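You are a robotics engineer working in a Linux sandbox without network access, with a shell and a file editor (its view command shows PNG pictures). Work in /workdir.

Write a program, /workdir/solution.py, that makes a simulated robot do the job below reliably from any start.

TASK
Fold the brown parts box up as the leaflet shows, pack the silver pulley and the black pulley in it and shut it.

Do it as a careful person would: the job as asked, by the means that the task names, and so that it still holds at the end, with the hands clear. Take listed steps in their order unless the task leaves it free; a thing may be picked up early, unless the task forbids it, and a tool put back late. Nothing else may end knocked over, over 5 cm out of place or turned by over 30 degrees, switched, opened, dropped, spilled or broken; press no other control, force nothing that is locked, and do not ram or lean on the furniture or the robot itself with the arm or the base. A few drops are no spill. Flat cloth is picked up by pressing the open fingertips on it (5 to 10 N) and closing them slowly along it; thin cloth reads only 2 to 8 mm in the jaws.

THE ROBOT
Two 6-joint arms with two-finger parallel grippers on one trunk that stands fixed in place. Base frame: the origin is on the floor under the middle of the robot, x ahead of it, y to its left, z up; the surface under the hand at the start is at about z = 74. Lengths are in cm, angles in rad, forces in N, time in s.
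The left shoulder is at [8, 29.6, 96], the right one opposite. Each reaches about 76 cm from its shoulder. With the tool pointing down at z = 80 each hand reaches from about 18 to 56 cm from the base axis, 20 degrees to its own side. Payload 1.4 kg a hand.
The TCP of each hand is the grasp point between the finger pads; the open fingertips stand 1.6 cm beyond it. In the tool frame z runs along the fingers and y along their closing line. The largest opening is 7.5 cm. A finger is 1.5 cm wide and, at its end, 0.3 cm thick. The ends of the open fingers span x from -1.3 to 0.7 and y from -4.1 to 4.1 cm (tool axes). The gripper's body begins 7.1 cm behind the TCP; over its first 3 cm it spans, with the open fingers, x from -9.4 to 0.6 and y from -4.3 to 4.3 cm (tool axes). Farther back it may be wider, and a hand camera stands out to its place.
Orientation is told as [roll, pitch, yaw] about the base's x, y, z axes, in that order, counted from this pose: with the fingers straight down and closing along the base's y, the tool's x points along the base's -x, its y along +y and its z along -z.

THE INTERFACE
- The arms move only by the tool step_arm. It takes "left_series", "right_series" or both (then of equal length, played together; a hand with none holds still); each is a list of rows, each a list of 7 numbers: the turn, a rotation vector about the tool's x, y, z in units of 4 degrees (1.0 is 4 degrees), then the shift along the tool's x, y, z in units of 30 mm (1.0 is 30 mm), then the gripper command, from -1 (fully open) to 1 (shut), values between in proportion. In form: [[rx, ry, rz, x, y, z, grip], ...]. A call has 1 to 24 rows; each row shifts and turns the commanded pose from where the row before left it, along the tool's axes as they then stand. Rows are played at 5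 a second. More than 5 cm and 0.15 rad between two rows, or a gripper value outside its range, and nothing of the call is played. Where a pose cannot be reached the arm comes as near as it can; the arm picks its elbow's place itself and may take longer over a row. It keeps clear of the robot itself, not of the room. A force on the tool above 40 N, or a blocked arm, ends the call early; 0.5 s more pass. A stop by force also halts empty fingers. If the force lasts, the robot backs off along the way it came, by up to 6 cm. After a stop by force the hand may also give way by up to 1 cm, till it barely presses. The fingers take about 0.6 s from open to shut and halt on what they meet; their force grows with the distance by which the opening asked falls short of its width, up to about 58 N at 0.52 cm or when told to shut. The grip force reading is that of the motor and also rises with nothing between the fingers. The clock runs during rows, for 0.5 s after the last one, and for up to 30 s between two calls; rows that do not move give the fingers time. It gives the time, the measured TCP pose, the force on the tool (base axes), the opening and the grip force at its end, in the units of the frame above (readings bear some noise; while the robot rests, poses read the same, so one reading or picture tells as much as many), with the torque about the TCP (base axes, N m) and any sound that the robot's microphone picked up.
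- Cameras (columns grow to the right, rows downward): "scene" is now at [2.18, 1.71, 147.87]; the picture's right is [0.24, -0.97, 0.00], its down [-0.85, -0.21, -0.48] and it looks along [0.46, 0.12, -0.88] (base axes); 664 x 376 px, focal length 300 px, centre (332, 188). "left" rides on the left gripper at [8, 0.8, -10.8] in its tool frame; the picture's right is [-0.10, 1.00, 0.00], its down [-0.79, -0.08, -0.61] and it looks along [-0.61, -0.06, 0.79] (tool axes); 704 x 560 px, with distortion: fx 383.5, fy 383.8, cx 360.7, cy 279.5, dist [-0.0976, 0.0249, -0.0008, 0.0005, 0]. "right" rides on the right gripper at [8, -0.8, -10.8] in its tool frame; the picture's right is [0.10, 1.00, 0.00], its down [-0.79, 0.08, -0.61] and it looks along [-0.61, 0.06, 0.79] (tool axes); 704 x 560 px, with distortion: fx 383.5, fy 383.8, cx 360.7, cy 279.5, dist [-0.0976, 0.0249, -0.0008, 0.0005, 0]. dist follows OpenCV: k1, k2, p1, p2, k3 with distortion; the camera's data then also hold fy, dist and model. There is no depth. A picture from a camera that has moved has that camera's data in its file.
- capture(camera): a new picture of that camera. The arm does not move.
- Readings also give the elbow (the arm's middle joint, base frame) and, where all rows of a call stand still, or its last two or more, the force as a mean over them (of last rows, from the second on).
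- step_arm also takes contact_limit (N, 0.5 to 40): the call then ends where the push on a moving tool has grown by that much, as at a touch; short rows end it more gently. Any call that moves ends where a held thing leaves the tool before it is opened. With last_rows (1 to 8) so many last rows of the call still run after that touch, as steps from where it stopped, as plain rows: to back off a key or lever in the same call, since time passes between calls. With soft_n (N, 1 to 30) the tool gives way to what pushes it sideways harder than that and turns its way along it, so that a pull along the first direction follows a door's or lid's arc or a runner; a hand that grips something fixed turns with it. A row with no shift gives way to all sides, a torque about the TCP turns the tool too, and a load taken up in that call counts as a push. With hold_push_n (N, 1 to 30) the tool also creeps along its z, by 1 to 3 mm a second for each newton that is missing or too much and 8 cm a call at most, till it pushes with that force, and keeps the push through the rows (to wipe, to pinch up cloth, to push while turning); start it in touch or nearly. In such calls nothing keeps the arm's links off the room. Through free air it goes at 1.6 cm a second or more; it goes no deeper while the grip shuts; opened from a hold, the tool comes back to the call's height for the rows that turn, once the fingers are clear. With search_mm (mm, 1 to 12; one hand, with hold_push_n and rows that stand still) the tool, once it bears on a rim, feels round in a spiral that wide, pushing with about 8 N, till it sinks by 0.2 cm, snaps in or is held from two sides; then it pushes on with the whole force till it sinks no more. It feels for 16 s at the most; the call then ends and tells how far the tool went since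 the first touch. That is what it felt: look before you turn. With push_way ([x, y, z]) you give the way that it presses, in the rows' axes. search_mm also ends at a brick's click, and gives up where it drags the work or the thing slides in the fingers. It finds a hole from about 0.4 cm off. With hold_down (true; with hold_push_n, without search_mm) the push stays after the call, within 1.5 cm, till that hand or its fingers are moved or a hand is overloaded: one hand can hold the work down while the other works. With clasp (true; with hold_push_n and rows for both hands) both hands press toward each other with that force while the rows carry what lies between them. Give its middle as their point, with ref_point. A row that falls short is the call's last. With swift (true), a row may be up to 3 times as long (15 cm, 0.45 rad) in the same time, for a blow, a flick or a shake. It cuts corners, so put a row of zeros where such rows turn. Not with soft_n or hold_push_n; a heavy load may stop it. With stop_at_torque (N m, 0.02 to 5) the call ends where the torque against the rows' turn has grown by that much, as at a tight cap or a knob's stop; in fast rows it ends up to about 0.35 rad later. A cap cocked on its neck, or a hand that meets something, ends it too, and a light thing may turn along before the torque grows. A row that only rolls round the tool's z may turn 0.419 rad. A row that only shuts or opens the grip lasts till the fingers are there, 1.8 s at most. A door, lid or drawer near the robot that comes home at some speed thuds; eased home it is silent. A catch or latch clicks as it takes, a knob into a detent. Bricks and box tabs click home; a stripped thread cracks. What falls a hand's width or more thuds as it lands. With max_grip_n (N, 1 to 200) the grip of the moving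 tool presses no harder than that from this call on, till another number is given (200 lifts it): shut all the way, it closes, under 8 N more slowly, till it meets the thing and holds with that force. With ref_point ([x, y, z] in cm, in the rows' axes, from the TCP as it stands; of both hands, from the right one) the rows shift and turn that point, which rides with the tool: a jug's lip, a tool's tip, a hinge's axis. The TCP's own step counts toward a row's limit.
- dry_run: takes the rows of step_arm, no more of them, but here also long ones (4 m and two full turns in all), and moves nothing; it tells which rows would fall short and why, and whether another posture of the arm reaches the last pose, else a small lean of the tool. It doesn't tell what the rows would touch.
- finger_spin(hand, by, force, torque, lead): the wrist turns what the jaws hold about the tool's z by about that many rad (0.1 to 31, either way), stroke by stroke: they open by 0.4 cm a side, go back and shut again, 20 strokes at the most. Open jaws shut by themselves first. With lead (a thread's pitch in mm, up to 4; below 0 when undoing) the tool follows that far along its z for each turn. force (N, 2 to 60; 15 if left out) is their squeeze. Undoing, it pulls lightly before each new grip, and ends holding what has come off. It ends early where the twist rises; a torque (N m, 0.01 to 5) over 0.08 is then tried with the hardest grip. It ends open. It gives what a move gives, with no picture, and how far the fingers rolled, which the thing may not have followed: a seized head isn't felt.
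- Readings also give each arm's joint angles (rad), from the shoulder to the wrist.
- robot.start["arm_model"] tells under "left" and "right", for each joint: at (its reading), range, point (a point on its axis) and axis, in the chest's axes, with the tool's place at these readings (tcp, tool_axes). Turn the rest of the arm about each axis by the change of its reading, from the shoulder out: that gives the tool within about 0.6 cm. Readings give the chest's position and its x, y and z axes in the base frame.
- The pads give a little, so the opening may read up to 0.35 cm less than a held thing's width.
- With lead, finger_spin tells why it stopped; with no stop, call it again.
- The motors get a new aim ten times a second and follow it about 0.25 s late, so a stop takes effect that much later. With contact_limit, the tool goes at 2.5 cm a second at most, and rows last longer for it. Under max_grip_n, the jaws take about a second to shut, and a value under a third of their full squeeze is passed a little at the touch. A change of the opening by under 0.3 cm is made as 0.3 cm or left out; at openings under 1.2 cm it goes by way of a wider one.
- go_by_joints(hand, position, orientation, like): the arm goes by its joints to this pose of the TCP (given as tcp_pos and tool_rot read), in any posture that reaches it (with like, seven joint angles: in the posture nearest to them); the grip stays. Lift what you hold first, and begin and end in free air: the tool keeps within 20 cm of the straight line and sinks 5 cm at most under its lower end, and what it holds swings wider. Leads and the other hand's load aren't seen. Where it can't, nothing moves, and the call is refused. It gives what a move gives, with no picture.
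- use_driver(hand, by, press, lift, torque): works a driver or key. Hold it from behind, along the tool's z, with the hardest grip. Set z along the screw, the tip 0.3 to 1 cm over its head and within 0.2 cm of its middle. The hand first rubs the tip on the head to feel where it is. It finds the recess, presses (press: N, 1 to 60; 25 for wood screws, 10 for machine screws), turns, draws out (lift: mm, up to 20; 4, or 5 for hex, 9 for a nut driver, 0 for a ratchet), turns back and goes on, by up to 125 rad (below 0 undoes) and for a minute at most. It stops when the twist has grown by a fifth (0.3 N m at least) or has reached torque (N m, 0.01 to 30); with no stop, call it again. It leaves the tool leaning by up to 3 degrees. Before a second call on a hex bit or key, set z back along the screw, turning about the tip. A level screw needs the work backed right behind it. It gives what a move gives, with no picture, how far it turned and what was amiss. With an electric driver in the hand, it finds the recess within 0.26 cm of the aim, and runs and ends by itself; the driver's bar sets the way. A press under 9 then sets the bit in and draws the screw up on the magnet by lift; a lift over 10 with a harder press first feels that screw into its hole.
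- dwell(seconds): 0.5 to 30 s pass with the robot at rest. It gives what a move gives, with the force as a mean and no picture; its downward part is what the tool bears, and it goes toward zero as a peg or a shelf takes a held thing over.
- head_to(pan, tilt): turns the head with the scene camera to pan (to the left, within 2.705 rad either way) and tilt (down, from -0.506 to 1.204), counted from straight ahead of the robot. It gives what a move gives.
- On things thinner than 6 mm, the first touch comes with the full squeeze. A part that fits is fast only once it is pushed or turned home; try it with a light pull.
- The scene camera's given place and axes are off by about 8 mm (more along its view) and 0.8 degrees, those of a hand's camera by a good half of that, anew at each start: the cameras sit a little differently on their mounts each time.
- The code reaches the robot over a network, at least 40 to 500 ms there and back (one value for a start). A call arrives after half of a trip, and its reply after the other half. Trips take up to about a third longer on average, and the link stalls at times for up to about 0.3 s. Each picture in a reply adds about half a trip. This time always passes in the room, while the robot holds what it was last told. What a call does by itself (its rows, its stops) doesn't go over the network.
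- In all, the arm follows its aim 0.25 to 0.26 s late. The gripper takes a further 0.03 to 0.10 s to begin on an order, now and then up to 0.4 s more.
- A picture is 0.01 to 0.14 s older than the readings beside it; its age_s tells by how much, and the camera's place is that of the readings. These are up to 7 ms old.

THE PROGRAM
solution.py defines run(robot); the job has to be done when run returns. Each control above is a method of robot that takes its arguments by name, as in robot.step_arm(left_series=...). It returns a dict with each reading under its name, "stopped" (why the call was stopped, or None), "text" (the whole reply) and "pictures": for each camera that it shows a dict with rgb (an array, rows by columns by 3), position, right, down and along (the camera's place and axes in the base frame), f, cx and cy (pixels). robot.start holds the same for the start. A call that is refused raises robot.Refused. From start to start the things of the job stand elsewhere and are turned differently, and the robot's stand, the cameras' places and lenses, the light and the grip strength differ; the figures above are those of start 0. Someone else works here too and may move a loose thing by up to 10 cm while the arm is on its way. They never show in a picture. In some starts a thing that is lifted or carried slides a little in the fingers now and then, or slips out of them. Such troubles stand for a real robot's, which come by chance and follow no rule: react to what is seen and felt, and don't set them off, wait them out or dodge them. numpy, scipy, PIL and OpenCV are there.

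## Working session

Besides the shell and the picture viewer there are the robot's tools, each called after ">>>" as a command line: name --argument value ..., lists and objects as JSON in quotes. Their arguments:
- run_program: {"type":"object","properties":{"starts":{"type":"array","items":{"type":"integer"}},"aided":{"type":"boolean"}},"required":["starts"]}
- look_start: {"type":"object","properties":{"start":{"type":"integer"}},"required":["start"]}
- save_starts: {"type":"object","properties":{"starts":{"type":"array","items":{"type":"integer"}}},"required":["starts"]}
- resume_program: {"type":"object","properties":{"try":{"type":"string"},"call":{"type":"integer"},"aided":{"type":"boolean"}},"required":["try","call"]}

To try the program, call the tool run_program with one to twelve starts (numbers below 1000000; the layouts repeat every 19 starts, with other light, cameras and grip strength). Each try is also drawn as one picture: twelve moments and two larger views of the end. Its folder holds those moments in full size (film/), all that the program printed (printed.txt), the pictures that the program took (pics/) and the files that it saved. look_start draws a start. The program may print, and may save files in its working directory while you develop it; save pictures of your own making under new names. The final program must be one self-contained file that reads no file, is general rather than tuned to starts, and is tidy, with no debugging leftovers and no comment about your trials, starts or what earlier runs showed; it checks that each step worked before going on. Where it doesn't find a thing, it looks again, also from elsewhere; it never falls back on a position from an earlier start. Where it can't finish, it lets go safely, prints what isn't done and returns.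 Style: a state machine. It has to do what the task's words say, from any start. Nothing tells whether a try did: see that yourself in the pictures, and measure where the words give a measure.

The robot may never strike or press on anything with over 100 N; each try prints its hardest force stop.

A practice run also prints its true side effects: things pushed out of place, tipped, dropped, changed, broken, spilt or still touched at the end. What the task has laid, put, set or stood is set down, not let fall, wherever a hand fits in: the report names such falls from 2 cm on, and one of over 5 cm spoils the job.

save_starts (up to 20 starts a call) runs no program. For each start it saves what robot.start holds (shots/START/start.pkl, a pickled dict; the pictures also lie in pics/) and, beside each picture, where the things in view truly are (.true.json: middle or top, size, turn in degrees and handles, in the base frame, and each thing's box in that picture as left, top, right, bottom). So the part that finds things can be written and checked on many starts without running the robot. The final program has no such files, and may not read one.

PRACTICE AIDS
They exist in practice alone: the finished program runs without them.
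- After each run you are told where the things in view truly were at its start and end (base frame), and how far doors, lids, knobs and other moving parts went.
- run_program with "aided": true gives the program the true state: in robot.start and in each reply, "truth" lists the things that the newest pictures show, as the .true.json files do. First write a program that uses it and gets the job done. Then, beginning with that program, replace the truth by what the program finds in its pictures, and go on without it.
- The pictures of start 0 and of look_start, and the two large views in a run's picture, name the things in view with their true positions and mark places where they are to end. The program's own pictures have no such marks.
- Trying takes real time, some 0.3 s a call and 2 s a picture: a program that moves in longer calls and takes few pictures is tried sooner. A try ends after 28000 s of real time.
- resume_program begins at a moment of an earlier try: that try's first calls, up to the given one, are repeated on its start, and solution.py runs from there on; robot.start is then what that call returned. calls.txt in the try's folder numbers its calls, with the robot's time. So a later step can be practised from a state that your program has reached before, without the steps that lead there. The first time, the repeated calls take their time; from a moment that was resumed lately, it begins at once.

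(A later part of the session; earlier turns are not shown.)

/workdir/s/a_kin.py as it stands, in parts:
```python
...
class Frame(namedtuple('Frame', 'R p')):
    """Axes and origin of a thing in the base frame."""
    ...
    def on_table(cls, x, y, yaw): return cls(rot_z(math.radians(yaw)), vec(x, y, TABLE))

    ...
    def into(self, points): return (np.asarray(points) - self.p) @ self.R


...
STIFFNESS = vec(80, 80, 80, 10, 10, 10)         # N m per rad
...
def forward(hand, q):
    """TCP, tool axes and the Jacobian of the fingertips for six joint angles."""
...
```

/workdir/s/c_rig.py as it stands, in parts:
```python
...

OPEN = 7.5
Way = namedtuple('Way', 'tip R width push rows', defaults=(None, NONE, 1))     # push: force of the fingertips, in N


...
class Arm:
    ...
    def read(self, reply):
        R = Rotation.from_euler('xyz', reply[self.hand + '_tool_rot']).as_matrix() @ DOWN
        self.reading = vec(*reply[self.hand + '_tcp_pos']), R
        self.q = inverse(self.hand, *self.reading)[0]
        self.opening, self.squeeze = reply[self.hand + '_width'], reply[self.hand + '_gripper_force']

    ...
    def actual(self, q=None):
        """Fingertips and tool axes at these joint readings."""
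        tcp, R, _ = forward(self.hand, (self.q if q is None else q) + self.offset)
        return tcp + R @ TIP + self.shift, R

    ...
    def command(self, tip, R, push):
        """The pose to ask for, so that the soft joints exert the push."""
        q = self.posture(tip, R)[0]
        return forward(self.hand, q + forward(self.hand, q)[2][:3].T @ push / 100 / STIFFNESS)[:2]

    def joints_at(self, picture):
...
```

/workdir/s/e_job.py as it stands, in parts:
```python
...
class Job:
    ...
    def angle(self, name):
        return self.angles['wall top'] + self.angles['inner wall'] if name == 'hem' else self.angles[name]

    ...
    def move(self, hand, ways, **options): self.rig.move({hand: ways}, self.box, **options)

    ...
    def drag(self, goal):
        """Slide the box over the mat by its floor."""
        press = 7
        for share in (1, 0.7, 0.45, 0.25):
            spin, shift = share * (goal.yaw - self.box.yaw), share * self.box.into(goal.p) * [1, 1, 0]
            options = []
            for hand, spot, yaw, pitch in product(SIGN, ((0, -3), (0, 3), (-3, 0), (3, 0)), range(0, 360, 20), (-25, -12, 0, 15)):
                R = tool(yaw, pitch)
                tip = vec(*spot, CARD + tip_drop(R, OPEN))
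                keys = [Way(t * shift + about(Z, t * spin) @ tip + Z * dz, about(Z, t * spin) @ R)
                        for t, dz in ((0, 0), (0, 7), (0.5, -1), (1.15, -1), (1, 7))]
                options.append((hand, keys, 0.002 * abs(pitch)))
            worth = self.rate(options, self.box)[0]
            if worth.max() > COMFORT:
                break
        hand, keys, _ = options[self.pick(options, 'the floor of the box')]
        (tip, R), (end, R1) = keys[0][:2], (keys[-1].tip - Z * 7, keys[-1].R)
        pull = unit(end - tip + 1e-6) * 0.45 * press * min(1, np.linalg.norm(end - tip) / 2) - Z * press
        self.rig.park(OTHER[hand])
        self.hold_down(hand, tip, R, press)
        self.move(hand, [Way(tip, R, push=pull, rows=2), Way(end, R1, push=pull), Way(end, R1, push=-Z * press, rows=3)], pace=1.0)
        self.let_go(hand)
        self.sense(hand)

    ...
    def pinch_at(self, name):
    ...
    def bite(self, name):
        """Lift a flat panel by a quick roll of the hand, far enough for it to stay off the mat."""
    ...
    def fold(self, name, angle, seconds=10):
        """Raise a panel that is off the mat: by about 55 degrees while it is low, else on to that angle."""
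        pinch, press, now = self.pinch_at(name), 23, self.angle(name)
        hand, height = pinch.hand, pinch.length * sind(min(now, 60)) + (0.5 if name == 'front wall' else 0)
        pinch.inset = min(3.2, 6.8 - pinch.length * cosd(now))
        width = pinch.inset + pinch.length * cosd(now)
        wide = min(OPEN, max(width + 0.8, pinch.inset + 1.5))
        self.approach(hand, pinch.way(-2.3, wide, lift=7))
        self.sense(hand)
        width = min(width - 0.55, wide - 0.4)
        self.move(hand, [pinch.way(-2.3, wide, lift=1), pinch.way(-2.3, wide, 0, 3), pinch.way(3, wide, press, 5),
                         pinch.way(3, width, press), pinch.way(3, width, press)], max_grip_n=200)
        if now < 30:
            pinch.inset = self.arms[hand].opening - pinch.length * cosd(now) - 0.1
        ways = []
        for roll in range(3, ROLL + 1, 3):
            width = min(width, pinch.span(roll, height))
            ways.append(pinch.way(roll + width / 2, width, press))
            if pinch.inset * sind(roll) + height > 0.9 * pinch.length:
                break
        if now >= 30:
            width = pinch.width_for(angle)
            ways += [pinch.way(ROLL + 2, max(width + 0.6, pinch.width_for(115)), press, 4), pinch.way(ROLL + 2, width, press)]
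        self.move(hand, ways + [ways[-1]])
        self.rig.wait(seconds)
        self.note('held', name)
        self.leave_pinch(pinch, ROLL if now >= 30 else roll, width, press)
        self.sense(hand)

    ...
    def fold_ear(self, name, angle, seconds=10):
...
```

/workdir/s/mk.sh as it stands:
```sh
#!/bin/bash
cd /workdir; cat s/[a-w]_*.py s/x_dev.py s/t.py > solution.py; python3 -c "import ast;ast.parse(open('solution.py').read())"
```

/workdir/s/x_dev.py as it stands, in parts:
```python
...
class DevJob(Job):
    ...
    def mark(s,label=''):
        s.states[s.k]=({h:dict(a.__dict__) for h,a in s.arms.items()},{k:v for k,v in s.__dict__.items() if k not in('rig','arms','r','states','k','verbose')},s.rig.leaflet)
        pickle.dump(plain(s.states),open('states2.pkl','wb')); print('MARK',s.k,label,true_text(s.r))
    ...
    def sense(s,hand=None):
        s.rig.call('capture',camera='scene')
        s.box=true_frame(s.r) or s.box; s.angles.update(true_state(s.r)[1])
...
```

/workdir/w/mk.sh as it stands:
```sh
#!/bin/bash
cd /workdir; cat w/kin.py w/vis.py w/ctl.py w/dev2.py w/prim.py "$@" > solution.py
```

>>> resume_program --try "037_start6" --call 14 --aided true

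```text
start 6: the program crashed; ended at 27 s after 2 calls; force stops 0; side effects: none; picture: runs/038_start6/film.png
truly, at the start (base frame, cm): brown parts box middle [34.8, 3.3, 74.1], turned -19.0 degrees; silver pulley middle [51.8, -10.0, 75.3], turned 134.0 degrees; brown parts box inside top [34.9, 3.5, 74.3], turned -19.0 degrees; black pulley middle [29.3, -18.9, 75.3], turned 109.0 degrees; brown parts box left back ear middle [27.6, 16.4, 74.1], turned to 0.0 degrees (shut 90.0, open 0.0); brown parts box back wall middle [38.1, 12.9, 74.1], turned to -0.0 degrees (shut 90.0, open 0.0); brown parts box left side middle [24.3, 6.9, 74.1], turned to 0.0 degrees (shut 90.0, open 0.0); brown parts box left lid wing middle [31.7, 25.5, 74.1], turned to 0.0 degrees (shut 90.0, open 0.0); brown parts box lid middle [41.2, 22.0, 74.1], turned to 0.0 degrees (shut 90.0, open 0.0); brown parts box inner wall middle [30.1, -10.5, 74.1], turned to 0.0 degrees (shut 90.0, open 0.0); brown parts box right back ear middle [48.6, 9.3, 74.1], turned to 0.0 degrees (shut 90.0, open 0.0); brown parts box left front ear middle [21.0, -2.8, 74.1], turned to 0.0 degrees (shut 90.0, open 0.0); brown parts box wall top middle [30.8, -8.4, 74.1], turned to 0.0 degrees (shut 90.0, open 0.0); brown parts box front wall middle [31.6, -6.3, 74.1], turned to -0.0 degrees (shut 90.0, open 0.0); brown parts box right side middle [45.3, -0.3, 74.1], turned to 0.0 degrees (shut 90.0, open 0.0); brown parts box right lid wing middle [50.9, 19.0, 74.1], turned to 0.0 degrees (shut 90.0, open 0.0)
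truly, at the end (base frame, cm): brown parts box middle [34.8, 3.3, 74.1], turned -19.0 degrees; silver pulley middle [51.8, -10.0, 75.3], turned 134.0 degrees; brown parts box inside top [34.9, 3.5, 74.3], turned -19.0 degrees; black pulley middle [29.3, -18.9, 75.3], turned 109.0 degrees; brown parts box lid flap middle [44.2, 30.7, 74.1], turned to 0.0 degrees (shut 90.0, open 0.0); brown parts box lid middle [41.2, 22.0, 74.1], turned to 0.0 degrees (shut 90.0, open 0.0); brown parts box left lid wing middle [31.7, 25.5, 74.1], turned to 0.0 degrees (shut 90.0, open 0.0); brown parts box right lid wing middle [50.9, 19.0, 74.1], turned to 0.0 degrees (shut 90.0, open 0.0); brown parts box inner wall middle [30.1, -10.5, 74.1], turned to 0.0 degrees (shut 90.0, open 0.0); brown parts box back wall middle [38.1, 12.9, 74.1], turned to -0.0 degrees (shut 90.0, open 0.0); brown parts box wall top middle [30.8, -8.4, 74.1], turned to 0.0 degrees (shut 90.0, open 0.0); brown parts box left back ear middle [27.6, 16.4, 74.1], turned to 0.0 degrees (shut 90.0, open 0.0); brown parts box right back ear middle [48.6, 9.3, 74.1], turned to 0.0 degrees (shut 90.0, open 0.0); brown parts box front wall middle [31.6, -6.3, 74.1], turned to -0.0 degrees (shut 90.0, open 0.0); brown parts box left front ear middle [21.0, -2.8, 74.1], turned to 0.0 degrees (shut 90.0, open 0.0); brown parts box right front ear middle [42.0, -9.9, 74.1], turned to 0.0 degrees (shut 90.0, open 0.0)
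truly, parts that move: brown parts box left back ear turns from 90 (shut) to 0 (open) degrees: 0 at the start, 0 to 0 on the way, 0 at the end; brown parts box back wall turns from 90 (shut) to 0 (open) degrees: -0 at the start, -0 to -0 on the way, -0 at the end; brown parts box left side turns from 90 (shut) to 0 (open) degrees: 0 at the start, 0 to 0 on the way, 0 at the end; brown parts box left lid wing turns from 90 (shut) to 0 (open) degrees: 0 at the start, 0 to 0 on the way, 0 at the end; brown parts box lid turns from 90 (shut) to 0 (open) degrees: 0 at the start, 0 to 0 on the way, 0 at the end; brown parts box inner wall turns from 90 (shut) to 0 (open) degrees: 0 at the start, 0 to 0 on the way, 0 at the end; brown parts box right back ear turns from 90 (shut) to 0 (open) degrees: 0 at the start, 0 to 0 on the way, 0 at the end; brown parts box left front ear turns from 90 (shut) to 0 (open) degrees: 0 at the start, 0 to 0 on the way, 0 at the end
65 pinch right side left [9.15 4.   0.3 ] 0.0 
   NOTE 66 left hand out of reach, approached as far as the arm can: row 19 (row 19: joint 6 at its end (1 is at the shoulder); short by 0.5 cm and 0.052 rad)
Traceback (most recent call last):
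  File "solution.py", line 643, in run
    j.approach(h,p.way(-2.3,6,lift=7))
    ~~~~~~~~~~^^^^^^^^^^^^^^^^^^^^^^^^
  File "solution.py", line 444, in approach
    self.rig.travel(hand, way.tip, way.R, way.width, self.box, height)
    ~~~~~~~~~~~~~~~^^^^^^^^^^^^^^^^^^^^^^^^^^^^^^^^^^^^^^^^^^^^^^^^^^^
  File "solution.py", line 318, in travel
    self.travel_to_posture(hand, self.arms[hand].posture(frame.out(tip), frame.R @ R)[0], width, height)
    ~~~~~~~~~~~~~~~~~~~~~~^^^^^^^^^^^^^^^^^^^^^^^^^^^^^^^^^^^^^^^^^^^^^^^^^^^^^^^^^^^^^^^^^^^^^^^^^^^^^^
  File "solution.py", line 337, in travel_to_posture
    self.play({hand: [(*forward(hand, q)[:2], arm.width) for q in route]})
    ~~~~~~~~~^^^^^^^^^^^^^^^^^^^^^^^^^^^^^^^^^^^^^^^^^^^^^^^^^^^^^^^^^^^^^
  File "solution.py", line 276, in play
    raise Setback(f'the move was cut short ({reply["stopped"] or "out of reach"})')
<run_path>.Setback: the move was cut short (out of reach)
```

```bash
cd /workdir; cat runs/037_start6/calls.txt | tail -22 | tr '\n' ';'
```

```text
47 96.6 s step_arm;48 117.3 s dwell;49 120.8 s step_arm;50 121.0 s capture;51 121.2 s capture;52 122.4 s go_by_joints;53 126.9 s step_arm;54 127.8 s go_by_joints;55 132.3 s step_arm;56 134.6 s step_arm;57 138.3 s step_arm;58 140.4 s step_arm;59 140.6 s capture;60 141.9 s step_arm;61 144.2 s step_arm;62 146.9 s step_arm;63 149.0 s step_arm;64 149.2 s capture;65 154.0 s step_arm;66 154.1 s capture;67 157.9 s step_arm;68 160.7 s step_arm;
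```

>>> resume_program --try "037_start6" --call 64 --aided true

```text
start 6: the program ran to its end; ended at 178 s after 14 calls; force stops 0; side effects: pk box is still touched; picture: runs/039_start6/film.png
truly, at the start (base frame, cm): brown parts box middle [34.8, 3.3, 74.1], turned -19.0 degrees; silver pulley middle [51.8, -10.0, 75.3], turned 134.0 degrees; brown parts box inside top [34.9, 3.5, 74.3], turned -19.0 degrees; black pulley middle [29.3, -18.9, 75.3], turned 109.0 degrees; brown parts box left back ear middle [27.6, 16.4, 74.1], turned to 0.0 degrees (shut 90.0, open 0.0); brown parts box back wall middle [38.1, 12.9, 74.1], turned to -0.0 degrees (shut 90.0, open 0.0); brown parts box left side middle [24.3, 6.9, 74.1], turned to 0.0 degrees (shut 90.0, open 0.0); brown parts box left lid wing middle [31.7, 25.5, 74.1], turned to 0.0 degrees (shut 90.0, open 0.0); brown parts box lid middle [41.2, 22.0, 74.1], turned to 0.0 degrees (shut 90.0, open 0.0); brown parts box inner wall middle [30.1, -10.5, 74.1], turned to 0.0 degrees (shut 90.0, open 0.0); brown parts box right back ear middle [48.6, 9.3, 74.1], turned to 0.0 degrees (shut 90.0, open 0.0); brown parts box left front ear middle [21.0, -2.8, 74.1], turned to 0.0 degrees (shut 90.0, open 0.0); brown parts box wall top middle [30.8, -8.4, 74.1], turned to 0.0 degrees (shut 90.0, open 0.0); brown parts box front wall middle [31.6, -6.3, 74.1], turned to -0.0 degrees (shut 90.0, open 0.0); brown parts box right side middle [45.3, -0.3, 74.1], turned to 0.0 degrees (shut 90.0, open 0.0); brown parts box right lid wing middle [50.9, 19.0, 74.1], turned to 0.0 degrees (shut 90.0, open 0.0)
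truly, at the end (base frame, cm): brown parts box middle [39.6, 10.3, 74.2], turned -6.0 degrees; silver pulley middle [51.8, -10.0, 75.3], turned 134.0 degrees; brown parts box inside top [39.7, 10.5, 74.3], turned -6.0 degrees; black pulley middle [29.3, -18.9, 75.3], turned 109.0 degrees; brown parts box right side middle [49.3, 9.3, 76.0], turned to 73.5 degrees (shut 90.0, open 0.0); brown parts box right back ear middle [50.4, 19.3, 76.0], turned to 0.0 degrees (shut 90.0, open 0.0); brown parts box back wall middle [40.7, 20.4, 74.1], turned to -0.0 degrees (shut 90.0, open 0.0); brown parts box right front ear middle [48.2, -0.9, 76.0], turned to 0.0 degrees (shut 90.0, open 0.0); brown parts box front wall middle [38.6, 0.2, 74.2], turned to 0.1 degrees (shut 90.0, open 0.0); brown parts box right lid wing middle [51.9, 29.1, 74.2], turned to 0.0 degrees (shut 90.0, open 0.0); brown parts box lid middle [41.7, 29.9, 74.1], turned to 0.0 degrees (shut 90.0, open 0.0); brown parts box wall top middle [38.3, -2.0, 74.2], turned to -0.0 degrees (shut 90.0, open 0.0); brown parts box left side middle [28.6, 11.5, 74.2], turned to 0.0 degrees (shut 90.0, open 0.0); brown parts box left back ear middle [29.7, 21.5, 74.2], turned to 0.1 degrees (shut 90.0, open 0.0); brown parts box inner wall middle [38.1, -4.3, 74.2], turned to -0.0 degrees (shut 90.0, open 0.0); brown parts box left front ear middle [27.5, 1.3, 74.2], turned to 0.0 degrees (shut 90.0, open 0.0)
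truly, parts that move: brown parts box left back ear turns from 90 (shut) to 0 (open) degrees: 0 at the start, 0 to 0.1 on the way, 0.1 at the end; brown parts box back wall turns from 90 (shut) to 0 (open) degrees: -0 at the start, -0 to -0 on the way, -0 at the end; brown parts box left side turns from 90 (shut) to 0 (open) degrees: 0 at the start, 0 to 0 on the way, 0 at the end; brown parts box left lid wing turns from 90 (shut) to 0 (open) degrees: 0 at the start, 0 to 0 on the way, 0 at the end; brown parts box lid turns from 90 (shut) to 0 (open) degrees: 0 at the start, 0 to 0 on the way, 0 at the end; brown parts box inner wall turns from 90 (shut) to 0 (open) degrees: 0 at the start, 0 to 0 on the way, -0 at the end; brown parts box right back ear turns from 90 (shut) to 0 (open) degrees: 0 at the start, 0 to 0 on the way, 0 at the end; brown parts box left front ear turns from 90 (shut) to 0 (open) degrees: 0 at the start, 0 to 0 on the way, 0 at the end
65 pinch right side left [9.15 4.   0.3 ] 0.0 
3 14 cmd-meas [-2.83  0.62 -4.02] [0.78 6.07 0.2 ] dq [ 0.    0.07  0.04 -0.01 -0.03  0.01] ft [2.2, -0.9, 11.8] RS=74 B(39.6,10.3,74.1,-6.0,0)
3 20 cmd-meas [-4.16  0.97 -5.59] [1.01 9.07 0.39] dq [ 0.    0.11  0.05 -0.01 -0.05  0.01] ft [1.1, -0.9, 18.1] RS=74 B(39.6,10.3,74.1,-6.0,0)
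3 24 cmd-meas [-5.11  1.19 -6.56] [ 0.95 10.77  0.65] dq [ 0.    0.12  0.07 -0.01 -0.07  0.01] ft [1.6, -1.7, 23.0] RS=74 B(39.6,10.3,74.1,-6.0,0)
3 28 cmd-meas [-5.96  1.18 -7.42] [ 0.72 12.08  0.69] dq [ 0.    0.14  0.08 -0.03 -0.08  0.01] ft [-0.1, -1.1, 24.8] RS=74 B(39.6,10.3,74.1,-6.0,0)
20 14 cmd-meas [-5.18  1.67 -4.56] [ 1.71 11.21  0.78] dq [-0.    0.07  0.06  0.06 -0.06  0.02] ft [3.2, -3.0, 14.1] RS=74 B(39.6,10.3,74.1,-6.0,0)
20 20 cmd-meas [-7.49  2.35 -6.07] [ 2.58 16.47  1.25] dq [-0.    0.11  0.07  0.1  -0.09  0.03] ft [2.7, -0.9, 17.4] RS=74 B(39.6,10.3,74.1,-6.0,0)
20 24 cmd-meas [-9.    2.66 -6.8 ] [ 3.   19.71  1.49] dq [ 0.    0.13  0.07  0.13 -0.11  0.04] ft [1.4, -1.5, 21.5] RS=74 B(39.6,10.3,74.1,-6.0,0)
20 28 cmd-meas [-10.63   3.26  -7.51] [ 3.6  23.1   2.02] dq [-0.    0.15  0.08  0.16 -0.13  0.04] ft [2.9, -0.1, 25.0] RS=74 B(39.6,10.3,74.1,-6.0,0)
38 14 cmd-meas [-6.46  2.57 -6.01] [ 3.69 15.8  -0.03] dq [-0.    0.08  0.05  0.15 -0.08  0.04] ft [1.7, -1.2, 13.4] RS=74 B(39.6,10.3,74.1,-6.0,0)
38 20 cmd-meas [-9.51  3.64 -7.64] [ 5.11 22.42  0.3 ] dq [-0.    0.11  0.06  0.21 -0.12  0.05] ft [1.3, -0.6, 19.8] RS=74 B(39.6,10.3,74.1,-6.0,0)
   NOTE 78 stopped in row 6 (left hand): the arm was blocked (hand on something outside); the commanded pose is now the measured one
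38 24 the move was cut short (stopped in row 6 (left hand): the arm was blocked (hand on something outside); the commanded pose is now the measured one) [0.6, -1.0, 0.8]
```

```bash
cd /workdir; python3 - <<'EOF'
s=open('s/c_rig.py').read()
s=s.replace("""        return forward(self.hand, q + forward(self.hand, q)[2][:3].T @ push / 100 / STIFFNESS)[:2]
""","""        give = forward(self.hand, q)[2][:3].T @ push / 100 / STIFFNESS
        return forward(self.hand, q + give / max(1, np.abs(give).max() / MOST_GIVE))[:2]
""").replace("OPEN = 7.5\n","OPEN = 7.5\nMOST_GIVE = 0.18        # a joint is never asked to stand farther than this beyond its place, in rad\n")
open('s/c_rig.py','w').write(s)
s=open('s/e_job.py').read()
s=s.replace("        press = 7\n","        press = 11\n")
s=s.replace("""        self.move(hand, [Way(tip, R, push=pull, rows=2), Way(end, R1, push=pull), Way(end, R1, push=-Z * press, rows=3)], pace=1.0)
""","""        self.move(hand, [Way(tip, R, push=pull, rows=2), Way(end, R1, push=pull)], pace=1.0)
        short = (end - self.box.into(self.arms[hand].actual()[0])) * [1, 1, 0]
        self.move(hand, [Way(end + short, R1, push=pull, rows=3), Way(end, R1, push=-Z * press, rows=3)], pace=1.0)
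""")
s=s.replace("pinch, press, now = self.pinch_at(name), 23, self.angle(name)","pinch, now = self.pinch_at(name), self.angle(name)\n        press = 22 if now < 30 else 14")
open('s/e_job.py','w').write(s)
EOF
cat > s/t.py <<'EOF'
def run(robot):
    j=DevJob(robot,'037',64); j.sense()
    j.drag(Frame.on_table(39.5,12,3)); j.mark('drag')
    j.fold('right side',150); j.mark()
    j.bite('left side'); j.mark()
    j.fold('left side',150); j.mark()
    j.fold('left side',150); j.mark()
    j.verbose=True
    j.fold_ear('right front ear',135); j.mark()
EOF
s/mk.sh
```

```text
(no output)
```

>>> resume_program --try "037_start6" --call 64 --aided true

```text
start 6: the program ran to its end; ended at 290 s after 46 calls; force stops 0; side effects: none; picture: runs/040_start6/film.png
truly, at the start (base frame, cm): brown parts box middle [34.8, 3.3, 74.1], turned -19.0 degrees; silver pulley middle [51.8, -10.0, 75.3], turned 134.0 degrees; brown parts box inside top [34.9, 3.5, 74.3], turned -19.0 degrees; black pulley middle [29.3, -18.9, 75.3], turned 109.0 degrees; brown parts box left back ear middle [27.6, 16.4, 74.1], turned to 0.0 degrees (shut 90.0, open 0.0); brown parts box back wall middle [38.1, 12.9, 74.1], turned to -0.0 degrees (shut 90.0, open 0.0); brown parts box left side middle [24.3, 6.9, 74.1], turned to 0.0 degrees (shut 90.0, open 0.0); brown parts box left lid wing middle [31.7, 25.5, 74.1], turned to 0.0 degrees (shut 90.0, open 0.0); brown parts box lid middle [41.2, 22.0, 74.1], turned to 0.0 degrees (shut 90.0, open 0.0); brown parts box inner wall middle [30.1, -10.5, 74.1], turned to 0.0 degrees (shut 90.0, open 0.0); brown parts box right back ear middle [48.6, 9.3, 74.1], turned to 0.0 degrees (shut 90.0, open 0.0); brown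 parts box left front ear middle [21.0, -2.8, 74.1], turned to 0.0 degrees (shut 90.0, open 0.0); brown parts box wall top middle [30.8, -8.4, 74.1], turned to 0.0 degrees (shut 90.0, open 0.0); brown parts box front wall middle [31.6, -6.3, 74.1], turned to -0.0 degrees (shut 90.0, open 0.0); brown parts box right side middle [45.3, -0.3, 74.1], turned to 0.0 degrees (shut 90.0, open 0.0); brown parts box right lid wing middle [50.9, 19.0, 74.1], turned to 0.0 degrees (shut 90.0, open 0.0)
truly, at the end (base frame, cm): brown parts box middle [39.8, 11.2, 74.2], turned -3.0 degrees; silver pulley middle [51.8, -10.0, 75.3], turned 134.0 degrees; brown parts box inside top [39.8, 11.4, 74.3], turned -3.0 degrees; black pulley middle [29.3, -18.9, 75.3], turned 109.0 degrees; brown parts box right front ear middle [47.0, 2.5, 76.7], turned to 76.0 degrees (shut 90.0, open 0.0); brown parts box lid middle [40.8, 30.9, 74.1], turned to 0.0 degrees (shut 90.0, open 0.0); brown parts box front wall middle [39.4, 1.1, 74.2], turned to 0.0 degrees (shut 90.0, open 0.0); brown parts box wall top middle [39.3, -1.2, 74.2], turned to -0.0 degrees (shut 90.0, open 0.0); brown parts box inner wall middle [39.1, -3.4, 74.2], turned to -0.0 degrees (shut 90.0, open 0.0); brown parts box lid flap middle [41.2, 40.1, 74.2], turned to 0.0 degrees (shut 90.0, open 0.0); brown parts box right side middle [49.6, 10.8, 76.0], turned to 71.4 degrees (shut 90.0, open 0.0); brown parts box back wall middle [40.3, 21.4, 74.2], turned to -0.0 degrees (shut 90.0, open 0.0); brown parts box right lid wing middle [50.9, 30.7, 74.2], turned to 0.0 degrees (shut 90.0, open 0.0); brown parts box left lid wing middle [30.6, 31.7, 74.2], turned to 0.0 degrees (shut 90.0, open 0.0); brown parts box right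 back ear middle [50.1, 20.8, 76.0], turned to 0.0 degrees (shut 90.0, open 0.0); brown parts box left back ear middle [29.7, 21.8, 75.5], turned to 0.1 degrees (shut 90.0, open 0.0)
truly, parts that move: brown parts box left back ear turns from 90 (shut) to 0 (open) degrees: 0 at the start, 0 to 0.1 on the way, 0.1 at the end; brown parts box back wall turns from 90 (shut) to 0 (open) degrees: -0 at the start, -0 to 0.3 on the way, -0 at the end; brown parts box left side turns from 90 (shut) to 0 (open) degrees: 0 at the start, 0 to 74.3 on the way, 42.2 at the end; brown parts box left lid wing turns from 90 (shut) to 0 (open) degrees: 0 at the start, 0 to 0 on the way, 0 at the end; brown parts box lid turns from 90 (shut) to 0 (open) degrees: 0 at the start, -0.1 to 0 on the way, 0 at the end; brown parts box inner wall turns from 90 (shut) to 0 (open) degrees: 0 at the start, 0 to 0 on the way, -0 at the end; brown parts box right back ear turns from 90 (shut) to 0 (open) degrees: 0 at the start, 0 to 0 on the way, 0 at the end; brown parts box left front ear turns from 90 (shut) to 0 (open) degrees: 0 at the start, 0 to 0 on the way, 0 at the end
MARK 71 drag RS=74 B(39.8,11.4,74.2,-3.0,0)
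71 pinch right side left [9.15 4.   0.3 ] 0.0 
76 held right side RS=128 B(39.0,11.4,74.1,-3.0,0)
MARK 78  RS=76 B(39.0,11.4,74.2,-3.0,0)
78 pinch left side left [-9.15  4.    0.3 ] 12.0 
MARK 87  LS=14 RS=76 B(39.0,11.4,74.2,-3.0,0)
87 pinch left side left [-9.15  4.    0.3 ] 12.0 
92 held left side LS=22 RS=76 B(39.3,11.5,74.1,-3.0,0)
MARK 94  LS=22 RS=76 B(39.3,11.4,74.2,-3.0,0)
94 pinch left side left [-9.15  4.    0.3 ] 12.0 
99 held left side LS=74 RS=76 B(39.7,11.5,74.1,-3.0,0)
MARK 101  LS=42 RS=76 B(39.9,11.2,74.2,-3.0,0)
101 pair the right front ear 0.26 
101 ear right left [ 0.  20.   0.3] [ 0.17  0.17 -0.97] [-0.86  0.51 -0.06] 
  102 l to [-0.  20.   7.3] err [ 0.09 -0.07 -0.03] [-0.1 -0.1  0.3] w7.5 g0.1 LS=42 RS=76 B(39.9,11.2,74.2,-3.0,0)
  103 l to [ 0.  20.   0.3] err [-0.01  0.02 -0.21] [ 0.4 -0.2 -0. ] w7.5 g0.0 LS=42 RS=76 B(39.9,11.2,74.2,-3.0,0)
  104 r to [ 12.12 -10.18   6.89] err [-0.17 -0.31 -0.15] [-0.3  0.2  0.2] w0.0 g44.1 LS=42 RS=76 B(39.9,11.2,74.2,-3.0,0)
  106 r to [ 7.3  -6.1   3.12] err [ 0.29 -0.18  0.25] [ 0.1 -0.4 -0.2] w0.0 g44.7 RS=72 RFE=128 B(39.8,11.2,74.2,-3.0,0)
107 held right front ear RS=72 RFE=128 B(39.8,11.2,74.2,-3.0,0)
  108 r to [  7.52 -10.02   8.06] err [-0.19  0.12 -0.48] [-0.5  0.2 -0.2] w0.0 g44.3 RS=71 RFE=76 B(39.8,11.2,74.1,-3.0,0)
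  109 l to [-0.06 19.98  7.3 ] err [-0.13  0.13 -0.39] [0.1 0.5 0.1] w7.5 g0.1 RS=71 RFE=76 B(39.8,11.2,74.2,-3.0,0)
MARK 110  RS=71 RFE=76 B(39.8,11.2,74.2,-3.0,0)
```

```bash
cd /workdir; ls; ls s w runs | head -120; cat s/mk.sh; wc -l s/*.py
```

```text
pics
runs
s
shots
solution.py
start0
w
runs:
002_start11
003_start8
004_start8
005_start8
006_start11
007_start11
008_start11
009_start6
010_start6
011_start6
012_start6
013_start6
014_start6
015_start6
016_start6
017_start6
018_start6
019_start6
020_start6
021_start6
022_start6
023_start6
024_start6
025_start6
026_start6
027_start6
028_start6
029_start6
030_start6
031_start6
032_start6
033_start6
034_start6
035_start6
036_start6
037_start6
038_start6
039_start6
040_start6

s:
a_kin.py
b_box.py
c_rig.py
e_job.py
mk.sh
t.py
x_dev.py

w:
a.png
ana1.py
ana2.py
ana3.py
ana4.py
col.npy
crops.py
ctl.py
dev.py
dev2.py
e.py
feas.py
fitcol.py
kin.py
last.sh
lib0.py
m0.png
m1.png
mk.sh
mont.py
off.npy
outline.py
prim.py
rect.py
rect2.py
vis.py
#!/bin/bash
cd /workdir; cat s/[a-w]_*.py s/x_dev.py s/t.py > solution.py; python3 -c "import ast;ast.parse(open('solution.py').read())"
  123 s/a_kin.py
   30 s/b_box.py
  192 s/c_rig.py
  234 s/e_job.py
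    9 s/t.py
   65 s/x_dev.py
  653 total
```

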